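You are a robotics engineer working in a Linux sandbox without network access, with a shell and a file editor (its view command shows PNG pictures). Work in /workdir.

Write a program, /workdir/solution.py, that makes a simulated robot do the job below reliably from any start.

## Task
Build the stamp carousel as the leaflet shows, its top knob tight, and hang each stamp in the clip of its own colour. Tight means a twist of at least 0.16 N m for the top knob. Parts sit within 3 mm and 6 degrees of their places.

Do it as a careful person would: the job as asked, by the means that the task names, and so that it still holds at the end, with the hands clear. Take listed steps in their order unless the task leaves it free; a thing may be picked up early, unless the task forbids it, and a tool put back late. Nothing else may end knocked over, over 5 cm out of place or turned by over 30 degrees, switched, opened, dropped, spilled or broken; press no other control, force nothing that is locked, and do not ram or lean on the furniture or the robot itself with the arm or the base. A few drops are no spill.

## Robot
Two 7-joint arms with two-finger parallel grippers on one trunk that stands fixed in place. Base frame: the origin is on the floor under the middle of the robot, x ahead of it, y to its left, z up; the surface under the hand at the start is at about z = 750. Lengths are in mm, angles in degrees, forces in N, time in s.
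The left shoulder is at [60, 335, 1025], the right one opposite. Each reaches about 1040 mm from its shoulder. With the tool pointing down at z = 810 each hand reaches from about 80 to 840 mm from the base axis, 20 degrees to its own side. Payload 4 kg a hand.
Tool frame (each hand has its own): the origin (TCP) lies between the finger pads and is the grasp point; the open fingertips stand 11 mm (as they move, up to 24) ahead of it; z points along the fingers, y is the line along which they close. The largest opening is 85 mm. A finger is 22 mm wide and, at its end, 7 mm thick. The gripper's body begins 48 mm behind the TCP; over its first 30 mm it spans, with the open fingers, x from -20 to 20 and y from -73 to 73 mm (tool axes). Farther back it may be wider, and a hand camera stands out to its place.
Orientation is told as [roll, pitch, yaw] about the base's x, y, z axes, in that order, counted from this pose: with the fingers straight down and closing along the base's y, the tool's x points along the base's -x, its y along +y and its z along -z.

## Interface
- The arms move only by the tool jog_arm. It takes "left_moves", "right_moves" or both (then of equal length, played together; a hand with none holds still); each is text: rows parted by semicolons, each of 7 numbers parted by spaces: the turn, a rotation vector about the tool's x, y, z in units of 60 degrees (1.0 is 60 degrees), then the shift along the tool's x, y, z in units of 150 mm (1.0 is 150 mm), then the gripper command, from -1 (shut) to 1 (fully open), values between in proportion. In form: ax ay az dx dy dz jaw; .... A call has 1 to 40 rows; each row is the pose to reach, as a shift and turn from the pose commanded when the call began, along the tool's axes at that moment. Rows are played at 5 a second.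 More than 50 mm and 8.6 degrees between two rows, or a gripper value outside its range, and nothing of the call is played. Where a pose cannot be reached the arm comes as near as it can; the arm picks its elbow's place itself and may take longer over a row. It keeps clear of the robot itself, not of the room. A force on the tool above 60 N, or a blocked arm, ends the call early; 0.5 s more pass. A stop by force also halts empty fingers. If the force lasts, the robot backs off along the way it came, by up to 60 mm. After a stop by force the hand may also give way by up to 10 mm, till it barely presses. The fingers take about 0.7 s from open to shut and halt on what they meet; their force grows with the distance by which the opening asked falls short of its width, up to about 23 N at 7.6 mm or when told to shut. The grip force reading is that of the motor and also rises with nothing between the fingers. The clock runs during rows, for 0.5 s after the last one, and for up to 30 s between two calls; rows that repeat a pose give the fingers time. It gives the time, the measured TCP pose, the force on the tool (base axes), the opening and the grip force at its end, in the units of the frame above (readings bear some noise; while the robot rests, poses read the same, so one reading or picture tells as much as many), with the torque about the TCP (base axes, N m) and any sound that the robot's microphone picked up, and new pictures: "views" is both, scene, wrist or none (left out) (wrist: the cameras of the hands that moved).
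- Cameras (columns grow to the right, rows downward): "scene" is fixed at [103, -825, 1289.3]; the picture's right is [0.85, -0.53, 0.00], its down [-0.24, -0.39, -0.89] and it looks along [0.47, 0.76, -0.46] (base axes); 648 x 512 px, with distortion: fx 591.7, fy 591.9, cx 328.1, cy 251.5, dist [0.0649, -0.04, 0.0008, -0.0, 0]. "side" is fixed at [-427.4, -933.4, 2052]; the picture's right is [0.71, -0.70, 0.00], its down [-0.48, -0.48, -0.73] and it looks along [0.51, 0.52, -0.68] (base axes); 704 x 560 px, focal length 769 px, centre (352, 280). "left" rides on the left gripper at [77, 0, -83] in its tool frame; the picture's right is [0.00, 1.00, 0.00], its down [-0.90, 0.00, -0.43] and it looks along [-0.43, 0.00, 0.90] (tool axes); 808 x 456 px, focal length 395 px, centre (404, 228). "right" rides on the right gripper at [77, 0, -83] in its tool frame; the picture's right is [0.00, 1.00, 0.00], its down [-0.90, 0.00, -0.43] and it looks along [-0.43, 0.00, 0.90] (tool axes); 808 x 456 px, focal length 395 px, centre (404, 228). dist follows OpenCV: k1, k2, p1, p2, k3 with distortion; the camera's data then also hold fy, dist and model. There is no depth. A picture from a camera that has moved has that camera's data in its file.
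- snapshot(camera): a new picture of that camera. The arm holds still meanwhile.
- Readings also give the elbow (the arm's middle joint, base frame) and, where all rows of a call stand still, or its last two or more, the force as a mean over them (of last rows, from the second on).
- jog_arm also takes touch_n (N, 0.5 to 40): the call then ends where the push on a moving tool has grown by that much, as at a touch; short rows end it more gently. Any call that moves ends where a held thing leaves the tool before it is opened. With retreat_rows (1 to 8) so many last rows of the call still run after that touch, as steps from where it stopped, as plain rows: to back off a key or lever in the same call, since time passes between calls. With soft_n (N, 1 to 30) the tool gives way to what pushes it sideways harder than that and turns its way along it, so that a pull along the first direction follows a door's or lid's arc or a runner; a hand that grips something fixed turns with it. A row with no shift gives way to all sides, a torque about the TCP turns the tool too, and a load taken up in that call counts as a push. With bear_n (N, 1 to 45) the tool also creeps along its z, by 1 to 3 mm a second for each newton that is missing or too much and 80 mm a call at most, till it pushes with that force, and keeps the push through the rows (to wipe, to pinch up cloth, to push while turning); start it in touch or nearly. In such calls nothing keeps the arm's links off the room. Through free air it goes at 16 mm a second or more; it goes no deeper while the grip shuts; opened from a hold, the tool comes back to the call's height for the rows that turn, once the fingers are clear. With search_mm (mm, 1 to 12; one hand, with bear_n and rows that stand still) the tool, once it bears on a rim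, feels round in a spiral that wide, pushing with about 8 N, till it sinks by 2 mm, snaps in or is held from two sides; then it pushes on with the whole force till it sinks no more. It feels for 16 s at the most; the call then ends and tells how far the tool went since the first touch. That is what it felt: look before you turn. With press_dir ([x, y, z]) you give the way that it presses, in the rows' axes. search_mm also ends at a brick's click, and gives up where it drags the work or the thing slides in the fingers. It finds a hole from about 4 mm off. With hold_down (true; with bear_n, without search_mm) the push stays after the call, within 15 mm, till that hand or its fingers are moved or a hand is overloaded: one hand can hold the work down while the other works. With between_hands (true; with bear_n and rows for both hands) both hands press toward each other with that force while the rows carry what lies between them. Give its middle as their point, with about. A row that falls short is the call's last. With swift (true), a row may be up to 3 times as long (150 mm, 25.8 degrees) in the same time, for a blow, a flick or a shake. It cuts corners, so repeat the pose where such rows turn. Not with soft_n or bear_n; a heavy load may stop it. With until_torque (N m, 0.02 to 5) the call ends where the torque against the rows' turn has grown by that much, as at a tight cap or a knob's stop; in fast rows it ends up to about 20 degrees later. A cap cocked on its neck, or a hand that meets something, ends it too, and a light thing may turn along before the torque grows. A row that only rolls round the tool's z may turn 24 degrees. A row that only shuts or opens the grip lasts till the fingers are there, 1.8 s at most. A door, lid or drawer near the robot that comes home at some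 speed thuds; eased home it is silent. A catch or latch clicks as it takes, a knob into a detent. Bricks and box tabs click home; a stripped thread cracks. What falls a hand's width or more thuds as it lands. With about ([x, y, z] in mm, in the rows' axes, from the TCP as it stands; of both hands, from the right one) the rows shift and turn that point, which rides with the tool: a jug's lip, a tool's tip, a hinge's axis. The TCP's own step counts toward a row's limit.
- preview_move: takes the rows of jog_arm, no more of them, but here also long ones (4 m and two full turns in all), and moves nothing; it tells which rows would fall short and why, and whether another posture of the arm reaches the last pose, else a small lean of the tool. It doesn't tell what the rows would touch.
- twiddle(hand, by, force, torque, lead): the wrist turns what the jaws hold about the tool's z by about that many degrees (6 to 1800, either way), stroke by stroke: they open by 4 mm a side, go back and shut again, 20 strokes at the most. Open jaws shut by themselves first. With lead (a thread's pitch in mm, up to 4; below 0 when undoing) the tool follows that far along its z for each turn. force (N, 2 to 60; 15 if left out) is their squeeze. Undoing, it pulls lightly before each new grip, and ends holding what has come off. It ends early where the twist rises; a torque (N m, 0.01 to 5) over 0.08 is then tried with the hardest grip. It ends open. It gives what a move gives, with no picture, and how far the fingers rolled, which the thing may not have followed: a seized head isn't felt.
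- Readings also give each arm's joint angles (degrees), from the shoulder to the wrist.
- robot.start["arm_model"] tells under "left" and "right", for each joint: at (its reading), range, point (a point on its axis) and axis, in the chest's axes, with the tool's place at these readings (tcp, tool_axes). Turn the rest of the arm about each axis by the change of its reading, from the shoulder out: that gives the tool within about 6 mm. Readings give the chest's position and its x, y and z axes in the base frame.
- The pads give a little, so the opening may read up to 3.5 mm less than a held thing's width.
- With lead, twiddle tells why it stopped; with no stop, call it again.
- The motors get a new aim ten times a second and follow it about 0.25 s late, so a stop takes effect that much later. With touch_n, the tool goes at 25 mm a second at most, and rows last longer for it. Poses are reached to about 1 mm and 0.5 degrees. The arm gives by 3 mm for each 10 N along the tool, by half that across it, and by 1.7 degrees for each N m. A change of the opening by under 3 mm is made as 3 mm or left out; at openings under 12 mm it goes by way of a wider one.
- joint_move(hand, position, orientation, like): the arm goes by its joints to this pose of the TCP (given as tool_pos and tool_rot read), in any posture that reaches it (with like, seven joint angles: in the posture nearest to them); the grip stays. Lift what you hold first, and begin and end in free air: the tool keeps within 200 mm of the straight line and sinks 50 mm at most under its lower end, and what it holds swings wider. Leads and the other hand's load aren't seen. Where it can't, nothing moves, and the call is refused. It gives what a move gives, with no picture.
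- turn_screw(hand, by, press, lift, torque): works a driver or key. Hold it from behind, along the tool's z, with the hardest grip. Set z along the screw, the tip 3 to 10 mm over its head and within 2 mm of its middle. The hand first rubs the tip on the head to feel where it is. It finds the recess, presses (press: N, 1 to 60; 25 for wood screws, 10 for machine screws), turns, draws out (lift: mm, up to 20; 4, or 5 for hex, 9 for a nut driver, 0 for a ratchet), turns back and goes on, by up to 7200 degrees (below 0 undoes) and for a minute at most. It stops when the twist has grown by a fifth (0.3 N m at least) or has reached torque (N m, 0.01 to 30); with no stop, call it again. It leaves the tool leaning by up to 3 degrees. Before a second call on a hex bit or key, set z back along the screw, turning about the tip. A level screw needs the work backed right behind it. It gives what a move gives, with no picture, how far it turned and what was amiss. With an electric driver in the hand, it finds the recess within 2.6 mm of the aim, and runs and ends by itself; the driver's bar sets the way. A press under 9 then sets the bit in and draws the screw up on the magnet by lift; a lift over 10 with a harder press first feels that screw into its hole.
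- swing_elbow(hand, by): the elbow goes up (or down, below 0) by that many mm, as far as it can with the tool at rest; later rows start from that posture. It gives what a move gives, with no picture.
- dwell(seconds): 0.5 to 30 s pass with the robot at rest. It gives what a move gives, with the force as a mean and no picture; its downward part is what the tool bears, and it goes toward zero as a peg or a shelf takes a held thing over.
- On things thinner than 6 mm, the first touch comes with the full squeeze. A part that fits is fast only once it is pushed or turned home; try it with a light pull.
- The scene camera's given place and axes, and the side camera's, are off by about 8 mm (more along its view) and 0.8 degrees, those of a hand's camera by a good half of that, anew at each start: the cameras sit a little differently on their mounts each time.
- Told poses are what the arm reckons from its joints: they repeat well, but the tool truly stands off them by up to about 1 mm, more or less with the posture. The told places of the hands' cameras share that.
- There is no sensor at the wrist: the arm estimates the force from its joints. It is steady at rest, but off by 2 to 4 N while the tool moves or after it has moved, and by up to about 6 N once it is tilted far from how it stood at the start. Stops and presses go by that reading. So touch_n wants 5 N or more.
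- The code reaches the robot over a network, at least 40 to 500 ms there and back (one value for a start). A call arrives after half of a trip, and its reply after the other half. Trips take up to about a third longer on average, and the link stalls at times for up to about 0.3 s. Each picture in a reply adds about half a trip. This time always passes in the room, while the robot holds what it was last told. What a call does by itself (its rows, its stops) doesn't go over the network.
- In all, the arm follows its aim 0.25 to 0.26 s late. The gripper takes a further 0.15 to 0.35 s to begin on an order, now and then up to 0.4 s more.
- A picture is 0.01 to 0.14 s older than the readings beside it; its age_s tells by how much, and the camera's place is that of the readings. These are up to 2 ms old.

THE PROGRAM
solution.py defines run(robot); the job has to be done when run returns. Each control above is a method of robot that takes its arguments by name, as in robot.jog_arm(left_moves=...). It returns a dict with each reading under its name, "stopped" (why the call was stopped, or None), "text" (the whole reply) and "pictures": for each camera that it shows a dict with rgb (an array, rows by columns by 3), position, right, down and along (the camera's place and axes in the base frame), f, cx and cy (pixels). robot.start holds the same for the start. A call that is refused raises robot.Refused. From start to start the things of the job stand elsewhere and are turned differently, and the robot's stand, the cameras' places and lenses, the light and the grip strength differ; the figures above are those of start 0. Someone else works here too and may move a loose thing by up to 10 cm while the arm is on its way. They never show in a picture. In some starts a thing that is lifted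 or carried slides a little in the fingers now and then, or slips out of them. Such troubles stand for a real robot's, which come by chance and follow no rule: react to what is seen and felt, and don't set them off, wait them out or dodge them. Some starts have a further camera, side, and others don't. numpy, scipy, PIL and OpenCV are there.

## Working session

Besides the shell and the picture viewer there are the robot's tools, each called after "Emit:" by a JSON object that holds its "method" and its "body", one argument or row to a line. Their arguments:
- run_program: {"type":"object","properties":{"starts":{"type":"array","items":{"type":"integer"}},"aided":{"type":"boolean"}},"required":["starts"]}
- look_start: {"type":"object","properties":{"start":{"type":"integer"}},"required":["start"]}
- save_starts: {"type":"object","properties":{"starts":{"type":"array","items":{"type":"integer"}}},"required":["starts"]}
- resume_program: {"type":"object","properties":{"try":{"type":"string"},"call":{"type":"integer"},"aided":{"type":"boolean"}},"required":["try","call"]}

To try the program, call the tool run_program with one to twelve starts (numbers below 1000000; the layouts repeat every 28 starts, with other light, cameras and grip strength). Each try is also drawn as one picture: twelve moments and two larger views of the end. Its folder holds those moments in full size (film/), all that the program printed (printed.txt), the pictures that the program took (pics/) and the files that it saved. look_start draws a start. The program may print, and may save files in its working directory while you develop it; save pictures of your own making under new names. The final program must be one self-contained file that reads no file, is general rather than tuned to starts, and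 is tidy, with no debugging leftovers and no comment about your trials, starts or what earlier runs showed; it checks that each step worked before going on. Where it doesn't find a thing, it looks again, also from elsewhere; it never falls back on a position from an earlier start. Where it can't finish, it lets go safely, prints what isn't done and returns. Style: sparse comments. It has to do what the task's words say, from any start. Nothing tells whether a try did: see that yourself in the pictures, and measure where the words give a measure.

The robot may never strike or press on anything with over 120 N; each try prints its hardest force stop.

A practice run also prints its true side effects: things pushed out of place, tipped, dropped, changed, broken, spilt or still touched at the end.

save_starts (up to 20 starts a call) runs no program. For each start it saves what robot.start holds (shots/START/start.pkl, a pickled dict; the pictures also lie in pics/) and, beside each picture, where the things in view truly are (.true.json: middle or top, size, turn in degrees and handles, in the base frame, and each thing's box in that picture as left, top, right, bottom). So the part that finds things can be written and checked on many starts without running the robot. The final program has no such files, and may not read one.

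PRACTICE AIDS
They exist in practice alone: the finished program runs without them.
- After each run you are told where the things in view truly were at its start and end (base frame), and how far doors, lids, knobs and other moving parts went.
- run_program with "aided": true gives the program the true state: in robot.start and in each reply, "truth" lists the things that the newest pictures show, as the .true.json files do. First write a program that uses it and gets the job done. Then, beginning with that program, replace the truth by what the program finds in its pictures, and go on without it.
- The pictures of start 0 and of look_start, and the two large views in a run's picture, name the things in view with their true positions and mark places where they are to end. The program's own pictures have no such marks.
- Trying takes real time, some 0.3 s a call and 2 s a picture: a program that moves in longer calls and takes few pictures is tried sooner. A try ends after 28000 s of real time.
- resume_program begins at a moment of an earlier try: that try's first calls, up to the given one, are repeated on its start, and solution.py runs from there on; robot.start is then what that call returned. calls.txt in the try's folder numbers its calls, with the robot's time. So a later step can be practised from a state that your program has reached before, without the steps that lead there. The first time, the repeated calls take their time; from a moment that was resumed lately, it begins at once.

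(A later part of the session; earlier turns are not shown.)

```bash
cd /workdir && wc -l src/*.py && cat dev/build.sh && ls && ls runs 2>/dev/null | tail -30
```

```text
   126 src/a_base.py
   175 src/b_shape.py
    71 src/c_chain.py
   252 src/d_view.py
   354 src/e_find.py
   290 src/f_scene.py
   278 src/g_watch.py
   249 src/h_plan.py
   394 src/i_job.py
  2189 total
#!/bin/bash
cd /workdir; cat src/[a-y]_*.py "$@" > solution.py; python -c "compile(open('solution.py').read(),'s','exec')"
all_truth.txt
dev
pics
runs
shots
solution.py
src
start0
tmp
007_start3
007_start5
007_start7
008_start19
009_start19
010_start19
011_start19
012_start19
013_start19
014_start19
015_start19
016_start19
017_start19
018_start19
019_start24
020_start19
021_start28
021_start31
021_start45
021_start51
022_start117
022_start29
022_start58
022_start88
023_start12
023_start6
023_start8
023_start9
024_start12
024_start19
```

```bash
cd /workdir && cat src/a_base.py src/b_shape.py src/c_chain.py
```

```text
"""Builds the stamp carousel and hangs the eight stamps in their clips."""
import itertools
import math

import cv2
import numpy as np
from scipy.spatial.transform import Rotation

UP = np.array([0.0, 0.0, 1.0])
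DOWN = np.diag([-1.0, 1.0, -1.0])
TABLE = 750.0
BOARD = 8.0


class Trouble(Exception):
    """A step could not be done."""


class Mishap(Trouble):
    """Something went wrong that another try may mend."""


def unit(v):
    v = np.asarray(v, float)
    return v / np.maximum(np.linalg.norm(v, axis=-1, keepdims=True), 1e-9)


def cross(a, b):
    return a[..., [1, 2, 0]] * b[..., [2, 0, 1]] - a[..., [2, 0, 1]] * b[..., [1, 2, 0]]


def grid(*axes):
    return np.stack(np.meshgrid(*axes, indexing="ij"), -1).reshape(-1, len(axes))


def turn(vector):
    """Rotation matrix of a rotation vector in degrees."""
    return cv2.Rodrigues(np.radians(np.asarray(vector, float)))[0]


def turn_of(R):
    return Rotation.from_matrix(R).as_rotvec(degrees=True)


def yawed(angle):
    return turn(UP * angle)


def heading(v):
    return math.degrees(math.atan2(v[1], v[0]))


def toward(angle):
    return yawed(angle)[:, 0]


def wrap(angle, period=360.0):
    return (angle + period / 2) % period - period / 2


def lean(R):
    return math.degrees(math.acos(np.clip(R[2, 2], -1, 1)))


def across(v):
    return math.hypot(v[0], v[1])


def off_line(points, a, b):
    """Level distances of the points from the stretch between a and b."""
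    points, way = (points - a)[..., :2], (b - a)[:2]
    t = np.clip(points @ way / max(way @ way, 1e-9), 0, 1)
    return np.linalg.norm(points - t[..., None] * way, axis=-1)


def shortest_turn(a, b):
    axis = cross(a, b)
    return turn(unit(axis) * math.degrees(math.atan2(np.linalg.norm(axis), a @ b)))


class Pose:
    def __init__(self, p=(0, 0, 0), R=np.eye(3)):
        self.p, self.R = np.array(p, float), np.array(R, float)

    def __matmul__(self, other):
        return Pose(self.p + self.R @ other.p, self.R @ other.R)

    def __call__(self, points):
        return self.p + np.asarray(points, float) @ self.R.T

    def __add__(self, shift):
        return Pose(self.p + shift, self.R)

    def local(self, points):
        return (points - self.p) @ self.R

    def inverse(self):
        return Pose(-self.p @ self.R, self.R.T)

    def nudged(self, x):
        return Pose(self.p + x[:3], turn(x[3:6]) @ self.R)

    def offset(self, other):
        return np.r_[other.p - self.p, turn_of(other.R @ self.R.T)]

    def path(self, other, step=45.0, swing=8.0):
        x = self.offset(other)
        n = max(1, math.ceil(max(np.linalg.norm(x[:3]) / step, np.linalg.norm(x[3:]) / swing)))
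        return [self.nudged(x * k / n) for k in range(1, n + 1)]


def spun(pose, angle):
    return Pose(pose.p, pose.R @ yawed(angle))


def stood_up(pose, place):
    return Pose(place, shortest_turn(pose.R[:, 2], UP) @ pose.R)


def backed(tool, distance):
    return tool + -distance * tool.R[:, 2]


def hand_down(camera_side, tilt=0.0):
    """Tool axes with the camera toward that heading; a tilt raises the camera."""
    return yawed(camera_side + 180) @ turn([0, tilt, 0]) @ DOWN


class Lathe:
    """A turned solid; with mouth, a sector round the heading 'facing' is cut away."""

    def __init__(self, profile, paint, at=(0, 0), mouth=0.0, facing=0.0, sides=32):
        self.paint, self.at, self.mouth, self.axes = paint, np.array([*at, 0.0]), mouth, yawed(facing)
        profile = np.array(profile, float)
        a = np.radians(facing + np.linspace(mouth, 360 - mouth, sides + 1))
        r, z = profile.T
        self.grid = self.at + np.stack([np.outer(np.cos(a), r), np.outer(np.sin(a), r), np.tile(z, (len(a), 1))], -1)
        self.low, self.high, self.wide = z.min() - 3, z.max() + 3, r.max() + 3
        section = np.zeros((int((self.high - self.low) * 5) + 1, int(self.wide * 5) + 1), np.uint8)
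        cv2.fillPoly(section, [np.rint((profile - [0, self.low]) * 5).astype(np.int32)], 1)
        outer, inner = (cv2.distanceTransform(m, cv2.DIST_L2, 5) for m in (1 - section, section))
        self.table = (outer - inner + section) / 5

    def gap(self, points):
        x, y, z = np.moveaxis((points - self.at) @ self.axes, -1, 0)
        r = np.hypot(x, y)
        rc, zc = np.minimum(r, self.wide), np.clip(z, self.low, self.high)
        d = self.table[((zc - self.low) * 5).astype(int), (rc * 5).astype(int)] + np.hypot(r - rc, z - zc)
        if self.mouth:
            a = math.radians(self.mouth)
            d = np.maximum(d, x * math.sin(a) - abs(y) * math.cos(a))
        return d


class Box:
    mouth = 0.0

    def __init__(self, hx, hy, bottom, top, paint, at=(0, 0)):
        self.paint = paint
        self.centre, self.half = np.array([*at, (bottom + top) / 2]), np.array([hx, hy, (top - bottom) / 2])
        corners = (1, -1), (1, 1), (-1, 1), (-1, -1), (1, -1)
        self.grid = self.centre + self.half * np.array([[[0, 0, -1], [x, y, -1], [x, y, 1], [0, 0, 1]] for x, y in corners])

    def gap(self, points):
        return box_gap(points, self.centre, self.half)


def box_gap(points, centre, half):
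    q = abs(points - centre) - half
    return np.linalg.norm(np.maximum(q, 0), axis=-1) + np.minimum(q.max(-1), 0)


class Shape:
    """Edges for fitting to pictures and surface points for colours and clearances."""

    def __init__(self, *solids, pitch=2.5):
        self.solids = solids
        edges, skin = [], []

        def edge(a, b, n1, n2):
            length = np.linalg.norm(b - a)
            if length > 1e-6 and n1 @ n2 < 0.99999:
                n = max(1, round(length / pitch))
                for t in (np.arange(n) + 0.5) / n:
                    edges.append([*(a + (b - a) * t), *((b - a) / length), *n1, *n2, length / n / pitch])

        for index, solid in enumerate(solids):
            G = solid.grid
            N = unit(cross(G[1:, 1:] - G[:-1, :-1], G[:-1, 1:] - G[1:, :-1]))
            hollow = np.allclose(G[0, 0], G[0, -1])
            for i, j in np.ndindex(N.shape[:2]):
                if j or hollow:
                    edge(G[i, j], G[i + 1, j], N[i, j - 1], N[i, j])
                if i or not solid.mouth:
                    edge(G[i, j], G[i, j + 1], N[i - 1, j], N[i, j])
                (a, b), (c, d) = G[i:i + 2, j:j + 2]
                along = int(np.linalg.norm(b - a) / pitch) + 1
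                for t in (np.arange(along) + 0.5) / along:
                    e, f = a + (b - a) * t, c + (d - c) * t
                    n = int(np.linalg.norm(f - e) / pitch) + 1
                    skin += [[*(e + (f - e) * (k + 0.5) / n), *N[i, j], index] for k in range(n)]
            for j in range(N.shape[1] if solid.mouth else 0):
                edge(G[0, j], G[0, j + 1], N[0, j], unit(G[0, 0] - G[1, 0]))
                edge(G[-1, j], G[-1, j + 1], N[-1, j], unit(G[-1, 0] - G[-2, 0]))
        edges, skin = np.array(edges), np.array(skin)
        edges = edges[self.gap(edges[:, :3]) > -0.4]
        self.points, self.tangents, self.face1, self.face2 = (edges[:, k:k + 3] for k in (0, 3, 6, 9))
        self.length, self.sharp = edges[:, 12], (self.face1 * self.face2).sum(1) < 0.8
        skin = skin[self.gap(skin[:, :3] + skin[:, 3:6]) > 0.3]
        skin = skin[np.unique(np.c_[skin[:, :3] // pitch, np.rint(skin[:, 3:6])], axis=0, return_index=True)[1]]
        self.skin, self.normals = skin[:, :3], skin[:, 3:6]
        self.paints = np.array([solid.paint for solid in solids])[skin[:, 6].astype(int)]
        self.cloud = np.vstack([self.skin, self.points[self.sharp]])
        self.height = max(solid.grid[..., 2].max() for solid in solids)
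        self.centre = UP * self.height / 2
        self.radius = np.linalg.norm(self.cloud - self.centre, axis=1).max()

    def gap(self, points):
        return np.min([solid.gap(points) for solid in self.solids], 0)

    def hides(self, points, eye):
        """Which points lie behind this shape; all in its own frame."""
        ray, to_centre = unit(eye - points), self.centre - points
        middle = (ray * to_centre).sum(1)
        chord = np.sqrt(np.maximum(self.radius ** 2 + middle ** 2 - (to_centre ** 2).sum(1), 0))
        t, end = np.maximum(middle - chord, 1.5), middle + chord
        hidden = np.zeros(len(points), bool)
        live = np.flatnonzero(t < end)
        while len(live):
            steps = t[live, None] + [0, 2, 4]
            gap = self.gap(points[live, None] + ray[live, None] * steps[..., None])
            hidden[live] = gap.min(1) < -0.35
            t[live] += 4 + np.maximum(gap[:, 2], 2)
            live = live[~hidden[live] & (t[live] < end[live])]
        return hidden

    def outline(self, eye):
        """The edge points seen from there, and their weights."""
        ray = eye - self.points
        a, b = (self.face1 * ray).sum(1) > 0, (self.face2 * ray).sum(1) > 0
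        i = np.flatnonzero((a != b) | (self.sharp & a & b))
        i = i[~self.hides(self.points[i], eye)]
        broadside = np.linalg.norm(cross(self.tangents[i], unit(ray[i])), axis=1)
        return i, self.length[i] * broadside * np.where(a[i] != b[i], 1, 0.45)


HUB, SLEEVE, FOOT_TOP, SPINDLE_TOP = 17.0, 52.0, 18.0, 167.5


def wheel_shape(reach):
    solids = [Lathe([(4.25, 0), (14, 0), (14, HUB), (4.25, HUB), (4.25, 0)], "black")]
    for k in range(4):
        way, half = toward(90 * k)[:2], (reach - 26) / 2
        solids.append(Box(*((5, half) if k % 2 else (half, 5)), 0, 5, "black", way * reach / 2))
        solids.append(Lathe([(8, 0), (14, 0), (14, 5), (8, 5), (8, 0)], str(k), way * reach, 45, 90 * k, 20))
    shape = Shape(*solids)
    shape.reach, shape.bands = reach, [(12.5, 14, 5.5)]
    return shape


def stamp_shape(hx, hy, block, neck, head, radius, height):
    handle = [(0, block), (6.4, block), (5, block + 2.7), (5, neck), (radius, head), (radius, height - 3.8),
              (radius - 0.6, height - 1.2), (radius - 2.1, height), (0, height)]
    shape = Shape(Box(hx - 1, hy - 1.1, 0, 3, "rubber"), Box(hx, hy, 3, block, "wood"), Lathe(handle, "0"))
    shape.head, shape.bands = head, [((head + height - 3.8) / 2, radius, 6)]
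    shape.length[shape.points[:, 2] > block + 0.1] *= 1.5
    shape.length[(np.hypot(*shape.points[:, :2].T) < 7) & (shape.points[:, 2] < neck)] *= 2
    shape.seat = neck + (head - neck) * 3 / (radius - 5)
    return shape


FOOT = Shape(Lathe([(0, 0), (59.7, 0), (59.7, 8), (58.5, 9.3), (9, 16), (0, 16)], "enamel", sides=72),
             Lathe([(0, 14), (3.75, 14), (3.75, SPINDLE_TOP - 2.5), (2.7, SPINDLE_TOP), (0, SPINDLE_TOP)], "steel", sides=24))
TUBE = Shape(Lathe([(4.2, 0), (9, 0), (9, SLEEVE), (4.2, SLEEVE), (4.2, 0)], "steel"))
KNOB = Shape(Lathe([(0, 10), (4, 10), (4, 0), (9, 0), (9, 13), (14.7, 16.5), (14.7, 26), (8, 28.2), (0, 29)], "0"))
PLANK = Shape(Box(135, 105, 0, BOARD, "wood"), pitch=8)
LARGE_WHEEL, SMALL_WHEEL = wheel_shape(64), wheel_shape(40)
LARGE_STAMP = stamp_shape(23.2, 10.2, 15.8, 38, 45.5, 12.5, 60)
SMALL_STAMP = stamp_shape(12.2, 12.2, 10.4, 29.5, 36, 11.3, 50.5)
SMALL_STAMP.paints[np.linalg.norm(SMALL_STAMP.skin - UP * SMALL_STAMP.height, axis=1) < 7] = "label"
LABEL = np.array([(x, -10.2, z, 1, 0, 0, 0.7) for x in np.linspace(-19, 19, 16) for z in (4.7, 14.2)]
                 + [(x, -10.2, z, 0, 0, 1, 1) for x in (-20.2, 20.2) for z in (6, 8.3, 10.6, 13)])
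# Where the pads may close on a part: height on its axis, radius there, and how far the fingertips reach past.
TUBE.bands, KNOB.bands, FOOT.bands = [(SLEEVE - 10, 9, 5)], [(21.3, 14.7, 6), (5, 9, 4.5)], [(SPINDLE_TOP - 24, 3.75, 10)]


def fingertip(opening):
    """How far the fingertips stand ahead of the TCP."""
    return math.sqrt(57.5 ** 2 - (min(opening, 85) / 2 - 5.5) ** 2) - 33


def hand_boxes(opening):
    """Centres and half sizes of the boxes that hold the hand, in the tool frame."""
    y, tip = opening / 2, fingertip(opening)
    finger = [(-11, 11, y, y + 7.8, tip - 37.5, tip), (-7.5, 7.5, y + 4, y + 13, tip - 45, tip - 7),
              (-17.5, 17.5, y + 2, y + 28, tip - 58, tip - 36), (-17.5, 17.5, 12, max(y + 40, 68), -90, tip - 55)]
    body = [(-20, 20, -42, 42, -100, -48), (-38, 38, -38, 38, -170, -98), (-46, 46, -46, 46, -330, -140),
            (-54, -30, -25, 25, -118, -83), (62, 100, -15, 15, -114, -81), (30, 75, -15, 15, -125, -98),
            (35, 85, -47, 47, -168, -137)]
    boxes = np.array(finger + [(a, b, -d, -c, e, f) for a, b, c, d, e, f in finger] + body, float)
    return (boxes[:, ::2] + boxes[:, 1::2]) / 2, (boxes[:, 1::2] - boxes[:, ::2]) / 2


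class Chain:
    """Kinematics of one arm."""

    def __init__(self, model, chest):
        self.zero = np.array(model["at"], float)
        self.low, self.high = np.array(model["range"], float).T
        self.axes = unit(np.array(model["axis"]) @ chest.R.T)
        self.points = chest(model["point"])
        self.tool = chest @ Pose(model["tcp"], np.array(model["tool_axes"]).T)
        self.skew = np.array([cross(np.eye(3), a) for a in self.axes])
        self.skew2 = self.skew @ self.skew
        self.shoulder, self.wrist = self.points[1], self.tool.local(self.points[5])

    def forward(self, q):
        """Tool pose, Jacobian and joint places."""
        a = np.radians(q - self.zero)[:, None, None]
        turns = np.eye(3) + np.sin(a) * self.skew + (1 - np.cos(a)) * self.skew2
        shifts = self.points - (turns @ self.points[..., None])[..., 0]
        R, t = np.empty((8, 3, 3)), np.zeros((8, 3))
        R[0] = np.eye(3)
        for k in range(7):
            t[k + 1] = t[k] + R[k] @ shifts[k]
            R[k + 1] = R[k] @ turns[k]
        axes = (R[:7] @ self.axes[..., None])[..., 0]
        joints = (R[:7] @ self.points[..., None])[..., 0] + t[:7]
        tool = Pose(t[7], R[7]) @ self.tool
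        return tool, np.vstack([cross(axes, tool.p - joints).T * math.pi / 180, axes.T]), joints

    def follow(self, q, goal):
        """Least-motion inverse kinematics, as the robot does it for rows."""
        q = q.copy()
        for _ in range(6):
            tool, J, _ = self.forward(q)
            error = np.r_[goal.p - tool.p, np.degrees(cv2.Rodrigues(goal.R @ tool.R.T)[0][:, 0])]
            if abs(error).max() < 0.2:
                return q
            step = J.T @ np.linalg.solve(J @ J.T + 1e-4 * np.eye(6), error)
            q += step
        return None

    def margin(self, q):
        """Degrees left to the nearest joint stop or singular posture."""
        return min((q - self.low).min(), (self.high - q).min(), q[3] - 10, abs(q[5]) - 8)

    def postures(self, goal, swivels):
        """Joint angles that reach the pose, for each swivel and either bend of the wrist."""
        wrist, found = goal(self.wrist), []
        for swivel in swivels:
            q = np.array([0, 35, swivel, 90, 0, 0, 0.0])
            for _ in range(14):
                tool, J, joints = self.forward(q)
                error = wrist - joints[5]
                if abs(error).max() < 0.5:
                    break
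                K = cross(J[3:].T, joints[5] - joints)[[0, 1, 3]].T * math.pi / 180
                step = K.T @ np.linalg.solve(K @ K.T + 1e-3 * np.eye(3), error)
                q[[0, 1, 3]] += step * min(1, 35 / abs(step).max())
            else:
                continue
            z, aim, roll, pitch = tool.R[:, 2], goal.R[:, 2], J[3:, 4], J[3:, 5]
            way = cross(pitch, z)
            q[4] = math.degrees(math.atan2(cross(roll, way) @ aim, way @ aim))
            q[5] = math.degrees(math.acos(np.clip(z @ aim, -1, 1)))
            tool, J, _ = self.forward(q)
            q[6] = turn_of(goal.R @ tool.R.T) @ J[3:, 6]
            for option in (wrap(q), wrap(q * [1, 1, 1, 1, 1, -1, 1] + [0, 0, 0, 0, 180, 0, 180])):
                if self.margin(option) > 2:
                    found.append(option)
        return found
```

```bash
cd /workdir && cat src/d_view.py
```

```text
LENS = Pose((77, 0, -82.7), Rotation.from_euler("xyz", [-25.48, 0, 90], degrees=True).as_matrix())

CORNERS = grid((-1, 1), (-1, 1), (-1, 1))
# Hue and its spread, least and most saturation, least and most brightness against the table's grey.
PAINTS = {
    "red": (1, 7, 0.42, 2, 0.35, 9), "yellow": (45, 5, 0.56, 2, 0.35, 9), "green": (131, 14, 0.3, 2, 0.25, 9),
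    "blue": (224, 10, 0.34, 2, 0.3, 9), "pink": (337, 9, 0.24, 0.7, 0.5, 9), "orange": (23, 5, 0.55, 2, 0.7, 9),
    "teal": (179, 12, 0.32, 2, 0.35, 9), "purple": (270, 13, 0.28, 2, 0.35, 9), "brass": (40, 7, 0.55, 2, 0.2, 9),
    "wood": (29, 8, 0.2, 0.66, 0.2, 9), "black": (0, 999, -1, 0.3, -1, 0.7), "table": (0, 999, -1, 0.1, 0.45, 1.6),
    "cloth": (50, 30, 0.06, 0.22, 1.0, 9),
}


def like_paint(hsv, name, shade=1.0):
    hue, saturation, value = np.moveaxis(hsv, -1, 0)
    tone, spread, pale, deep, dark, bright = PAINTS[name]
    like = np.exp(-0.5 * (wrap(hue - tone) / spread) ** 2)
    for inside in (saturation - pale, deep - saturation, 0.4 * (value / shade - dark), 0.4 * (bright - value)):
        like *= np.clip(inside / 0.1 + 0.5, 0, 1)
    return like


class Camera:
    """How a hand's camera truly sits on its mount, and its colour cast."""

    def __init__(self):
        self.error, self.grey = np.zeros(6), np.full(3, 120, np.float32)


class View:
    def __init__(self, picture, camera, opening):
        u, _, vt = np.linalg.svd(np.array([picture["right"], picture["down"], picture["along"]]).T)
        self.told = Pose(picture["position"], u @ vt)
        self.tool = self.told @ LENS.inverse()
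        self.camera, self.opening, self.rgb = camera, opening, np.asarray(picture["rgb"])
        self.focal, self.middle = picture["f"], np.array([picture["cx"], picture["cy"]]) - 0.5
        self.size = np.array(self.rgb.shape[1::-1])
        self.image = cv2.GaussianBlur(self.rgb.astype(np.float32), (0, 0), 0.6)
        self.maps = {}
        self.remount()

    def remount(self):
        self.eye = self.told @ Pose().nudged(self.camera.error)
        self.free = np.ones(self.rgb.shape[:2], np.uint8)
        for centre, half in list(zip(*hand_boxes(self.opening)))[:8]:
            corners = self.pixels(self.tool(centre + (half + 0.8) * CORNERS))
            cv2.fillConvexPoly(self.free, cv2.convexHull(np.rint(corners).astype(np.int32)), 0)

    def pixels(self, points):
        q = self.eye.local(points)
        return q[..., :2] / np.maximum(q[..., 2:], 1) * self.focal + self.middle

    def shows(self, points):
        """Which points lie in the picture and not behind the fingers."""
        uv = self.pixels(points)
        inside = ((uv > 3) & (uv < self.size - 4)).all(-1)
        seen = inside & (self.pick(self.free, uv) > 0)
        near = inside & ~seen & (self.tool.local(points)[..., 2] < 30)
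        if near.any():
            eye = self.tool.local(self.eye.p)
            ray = 1 / (self.tool.local(points[near]) - eye + 1e-6)[:, None]
            centre, half = (b[:8] for b in hand_boxes(self.opening))
            a, b = (centre - half - 0.6 - eye) * ray, (centre + half + 0.6 - eye) * ray
            enter, leave = np.minimum(a, b).max(-1), np.maximum(a, b).min(-1)
            seen[near] = ~((enter < leave) & (enter > 0) & (enter < 1)).any(1)
        return seen

    def pick(self, image, uv):
        u, v = np.moveaxis(np.clip(np.rint(uv), 0, self.size - 1).astype(int), -1, 0)
        return image[v, u]

    def normals(self, points, tangents):
        uv = self.pixels(points)
        return uv, unit(self.pixels(points + tangents * 0.5) - uv)[:, ::-1] * [1, -1]

    def edges(self, points, tangents, reach):
        """For each model edge point: the picture's edge nearby, its normal and its strength."""
        uv, normal = self.normals(points, tangents)
        k = np.arange(-reach - 2, reach + 3)
        side = normal[:, None, None, ::-1] * [-1, 1] * np.array([[-1], [0], [1.0]])
        at = (uv[:, None, None] + normal[:, None, None] * k[:, None, None] + side).astype(np.float32)
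        line = cv2.remap(self.image, at.reshape(len(uv), -1, 2), None, cv2.INTER_LINEAR, borderMode=cv2.BORDER_REPLICATE)
        line = line.reshape(len(uv), len(k), 3, 3).mean(2)
        step = line[:, 2:] - line[:, :-2]
        step += 0.7 * (step - step.mean(-1, keepdims=True))
        step = np.linalg.norm(step, axis=-1) / (line.mean((1, 2))[:, None] + 25)
        a, b, c, k = step[:, :-2], step[:, 1:-1], step[:, 2:], k[2:-2]
        merit = np.where((b >= a) & (b > c), np.sqrt(b) * np.exp(-0.5 * (k / (0.8 * reach)) ** 2), 0)
        rows, j = np.arange(len(uv)), merit.argmax(1)
        a, b, c = a[rows, j], b[rows, j], c[rows, j]
        off = np.clip(k[j] + (a - c) / np.minimum(2 * (a - 2 * b + c), -1e-6), -reach - 1, reach + 1)
        return uv + normal * off[:, None], normal, np.clip((b - 0.05) / 0.25, 0, 1) * (merit[rows, j] > 0)

    def contrast(self, uv, normal):
        """Strength, 0 to 1, of edges with that normal at or next to those pixels."""
        if "edges" not in self.maps:
            light = cv2.GaussianBlur(self.image.mean(-1), (0, 0), 2) + 25
            image = self.image + 0.7 * (self.image - self.image.mean(-1, keepdims=True))
            gx, gy = (cv2.Sobel(image, -1, *d, scale=0.25) for d in ((1, 0), (0, 1)))
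            xx, xy, yy = (np.einsum("ijk,ijk->ij", a, b) / light ** 2 for a, b in ((gx, gx), (gx, gy), (gy, gy)))
            ways = [toward(22.5 * k)[:2].tolist() for k in range(8)]
            steps = [np.sqrt(np.maximum(c * c * xx + 2 * c * s * xy + s * s * yy, 0)) for c, s in ways]
            maps = [np.clip((steps[k] - 1.3 * steps[k - 4] - 0.04) * 1000, 0, 255).astype(np.uint8) for k in range(8)]
            self.maps["edges"] = np.dstack([m // 2 + cv2.dilate(m, np.ones((3, 3))) // 2 for m in maps])
        way = np.rint(np.arctan2(normal[:, 1], normal[:, 0]) * 8 / math.pi).astype(int) % 8
        u, v = np.moveaxis(np.clip(np.rint(uv), 0, self.size - 1).astype(int), -1, 0)
        return self.maps["edges"][v, u, way] / np.float32(255)

    def paint(self, name):
        """How like that paint each pixel is, 0 to 255."""
        if name not in self.maps:
            self.maps[name] = (like_paint(self.hsv(self.image), name) * 255).astype(np.uint8)
        return self.maps[name]

    def hsv(self, rgb):
        return cv2.cvtColor(rgb / self.camera.grey, cv2.COLOR_RGB2HSV)

    def colours(self, points):
        return self.hsv(self.pick(self.image, self.pixels(points))[None])[0]


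class Part:
    def __init__(self, name, shape, colours=(), pose=None, label=0.0):
        self.name, self.shape, self.colours, self.pose = name, shape, colours, pose
        self.mounted, self.label = False, label

    @property
    def centre(self):
        return self.pose(self.shape.centre)

    def cloud(self):
        return self.pose(self.shape.cloud)

    def at(self, pose):
        return Part(self.name, self.shape, self.colours, pose, self.label)


def unhidden(points, view, others):
    seen = view.shows(points)
    for other in others:
        if seen.any():
            seen[seen] = ~other.shape.hides(other.pose.local(points[seen]), other.pose.local(view.eye.p))
    return seen


def in_front(part, view, others):
    """The other parts that may cover this one in the view."""
    ray = unit(part.centre - view.eye.p)
    return [other for other in others if other is not part and other.name != part.name
            and np.linalg.norm(cross(other.centre - view.eye.p, ray)) < other.shape.radius + part.shape.radius]


def outline(part, view, others=()):
    """Edge points in the part's frame, their directions and weights, and the share of the outline in view."""
    eye = part.pose.local(view.eye.p)
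    i, weight = part.shape.outline(eye)
    edges = np.c_[part.shape.points[i], part.shape.tangents[i], weight]
    if part.label > 1 and unit(eye)[1] < -0.2:
        edges = np.vstack([edges, LABEL[~part.shape.hides(LABEL[:, :3], eye)]])
    seen = edges[unhidden(part.pose(edges[:, :3]), view, in_front(part, view, others))]
    return seen[:, :3], seen[:, 3:6], seen[:, 6], seen[:, 6].sum() / edges[:, 6].sum()


def pad_edges(opening):
    tip, inner, outer = fingertip(opening) - 0.7, opening / 2 - 0.25, opening / 2 + 7.6
    ends = np.array([[(9.5, inner, tip), (9.5, outer, tip)], [(9.5, outer, tip), (9.8, outer + 0.1, tip - 7.4)],
                     [(9.5, inner, tip), (-9.5, inner, tip)], [(-9.5, inner, tip), (-11.1, inner + 0.5, tip - 36.8)]])
    a, b = np.vstack([ends, ends * [1, -1, 1]]).transpose(1, 0, 2)
    t = np.linspace(0.12, 0.88, 12)[:, None, None]
    return (a + (b - a) * t).reshape(-1, 3), np.tile(unit(b - a), (12, 1))


class Prior:
    """What is known of a part's pose: spreads in mm and degrees along some axes, about one of its points."""

    def __init__(self, part, spread, axes=np.eye(3), pivot=None):
        self.part, self.pose = part, part.pose
        self.pivot = part.shape.centre if pivot is None else pivot
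        self.weight = np.kron(np.eye(2), axes.T) / np.array(spread, float)[:, None]

    def error(self):
        now = self.part.pose
        return self.weight @ np.r_[now(self.pivot) - self.pose(self.pivot), turn_of(now.R @ self.pose.R.T)]

    def move(self, x):
        R = turn(x[3:]) @ self.part.pose.R
        self.part.pose = Pose(self.part.pose(self.pivot) + x[:3] - R @ self.pivot, R)


def fit(priors, views, reaches=(4, 3, 2), others=(), calibrate=False):
    """Moves the parts, and if asked the cameras' mounts, till their outlines lie on the pictures' edges."""
    cameras = list({view.camera: 0 for view in views}) if calibrate else []
    size = 6 * (len(priors) + len(cameras))
    mount_weight = np.diag([1 / 5.0] * 3 + [1 / 0.4] * 3)
    for reach in reaches:
        matches = []
        for view in views:
            for k, prior in enumerate(priors):
                part = prior.part
                if (abs(view.pixels(part.centre) - view.middle) < view.size / 2 + 3 * part.shape.radius).all():
                    points, tangents, weight, _ = outline(part, view, others)
                    if len(points) > 5:
                        uv, normal, strength = view.edges(part.pose(points), tangents @ part.pose.R.T, reach)
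                        matches.append((view, k, points, uv, normal, weight * strength ** 2))
            if calibrate and view.opening > 80:
                points, tangents = pad_edges(view.opening)
                uv, normal, strength = view.edges(view.tool(points), tangents @ view.tool.R.T, reach)
                matches.append((view, None, view.tool(points), uv, normal, 0.3 * strength ** 2))
        for _ in range(4):
            H, g = np.zeros((size, size)), np.zeros(size)
            for view, k, points, uv, normal, weight in matches:
                X = points if k is None else priors[k].part.pose(points)
                q = view.eye.local(X)
                miss = ((view.pixels(X) - uv) * normal).sum(1)
                slope = np.c_[normal, -(normal * q[:, :2]).sum(1) / q[:, 2]] * view.focal / q[:, 2:]
                J = np.zeros((len(X), size))
                if k is not None:
                    push, lever = slope @ view.eye.R.T, X - priors[k].part.pose(priors[k].pivot)
                    J[:, 6 * k:6 * k + 6] = np.c_[push, np.radians(cross(lever, push))]
                if calibrate:
                    c = 6 * (len(priors) + cameras.index(view.camera))
                    J[:, c:c + 6] = -np.c_[slope, np.radians(cross(q, slope))]
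                weight = weight / (1 + (miss / (0.3 * reach)) ** 2)
                H += J.T @ (J * weight[:, None])
                g += J.T @ (miss * weight)
            known = [(p.weight, p.error()) for p in priors] + [(mount_weight, mount_weight @ c.error) for c in cameras]
            for k, (W, error) in enumerate(known):
                H[6 * k:6 * k + 6, 6 * k:6 * k + 6] += W.T @ W
                g[6 * k:6 * k + 6] += W.T @ error
            step = -np.linalg.solve(H, g).reshape(-1, 6)
            for prior, x in zip(priors, step):
                prior.move(x)
            for camera, x in zip(cameras, step[len(priors):]):
                camera.error = camera.error + x
            for view in views if calibrate else ():
                view.remount()


def calibrate_on_pads(views):
    """The open fingers tell where the camera sits on the hand."""
    first, steps = views[0], np.arange(-18, 18.1, 1.2)
    points, tangents = pad_edges(first.opening)
    points, shifts = first.tool(points), grid(steps, steps, steps)
    normal = first.normals(points, tangents @ first.tool.R.T)[1]
    uv = first.pixels(points - (shifts @ first.eye.R.T)[:, None])
    score = sum(view.contrast(uv, normal).mean(1) for view in views)
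    first.camera.error = first.camera.error + np.r_[shifts[score.argmax()], 0, 0, 0]
    for view in views:
        view.remount()
    fit([], views, (5, 3, 2), calibrate=True)
```

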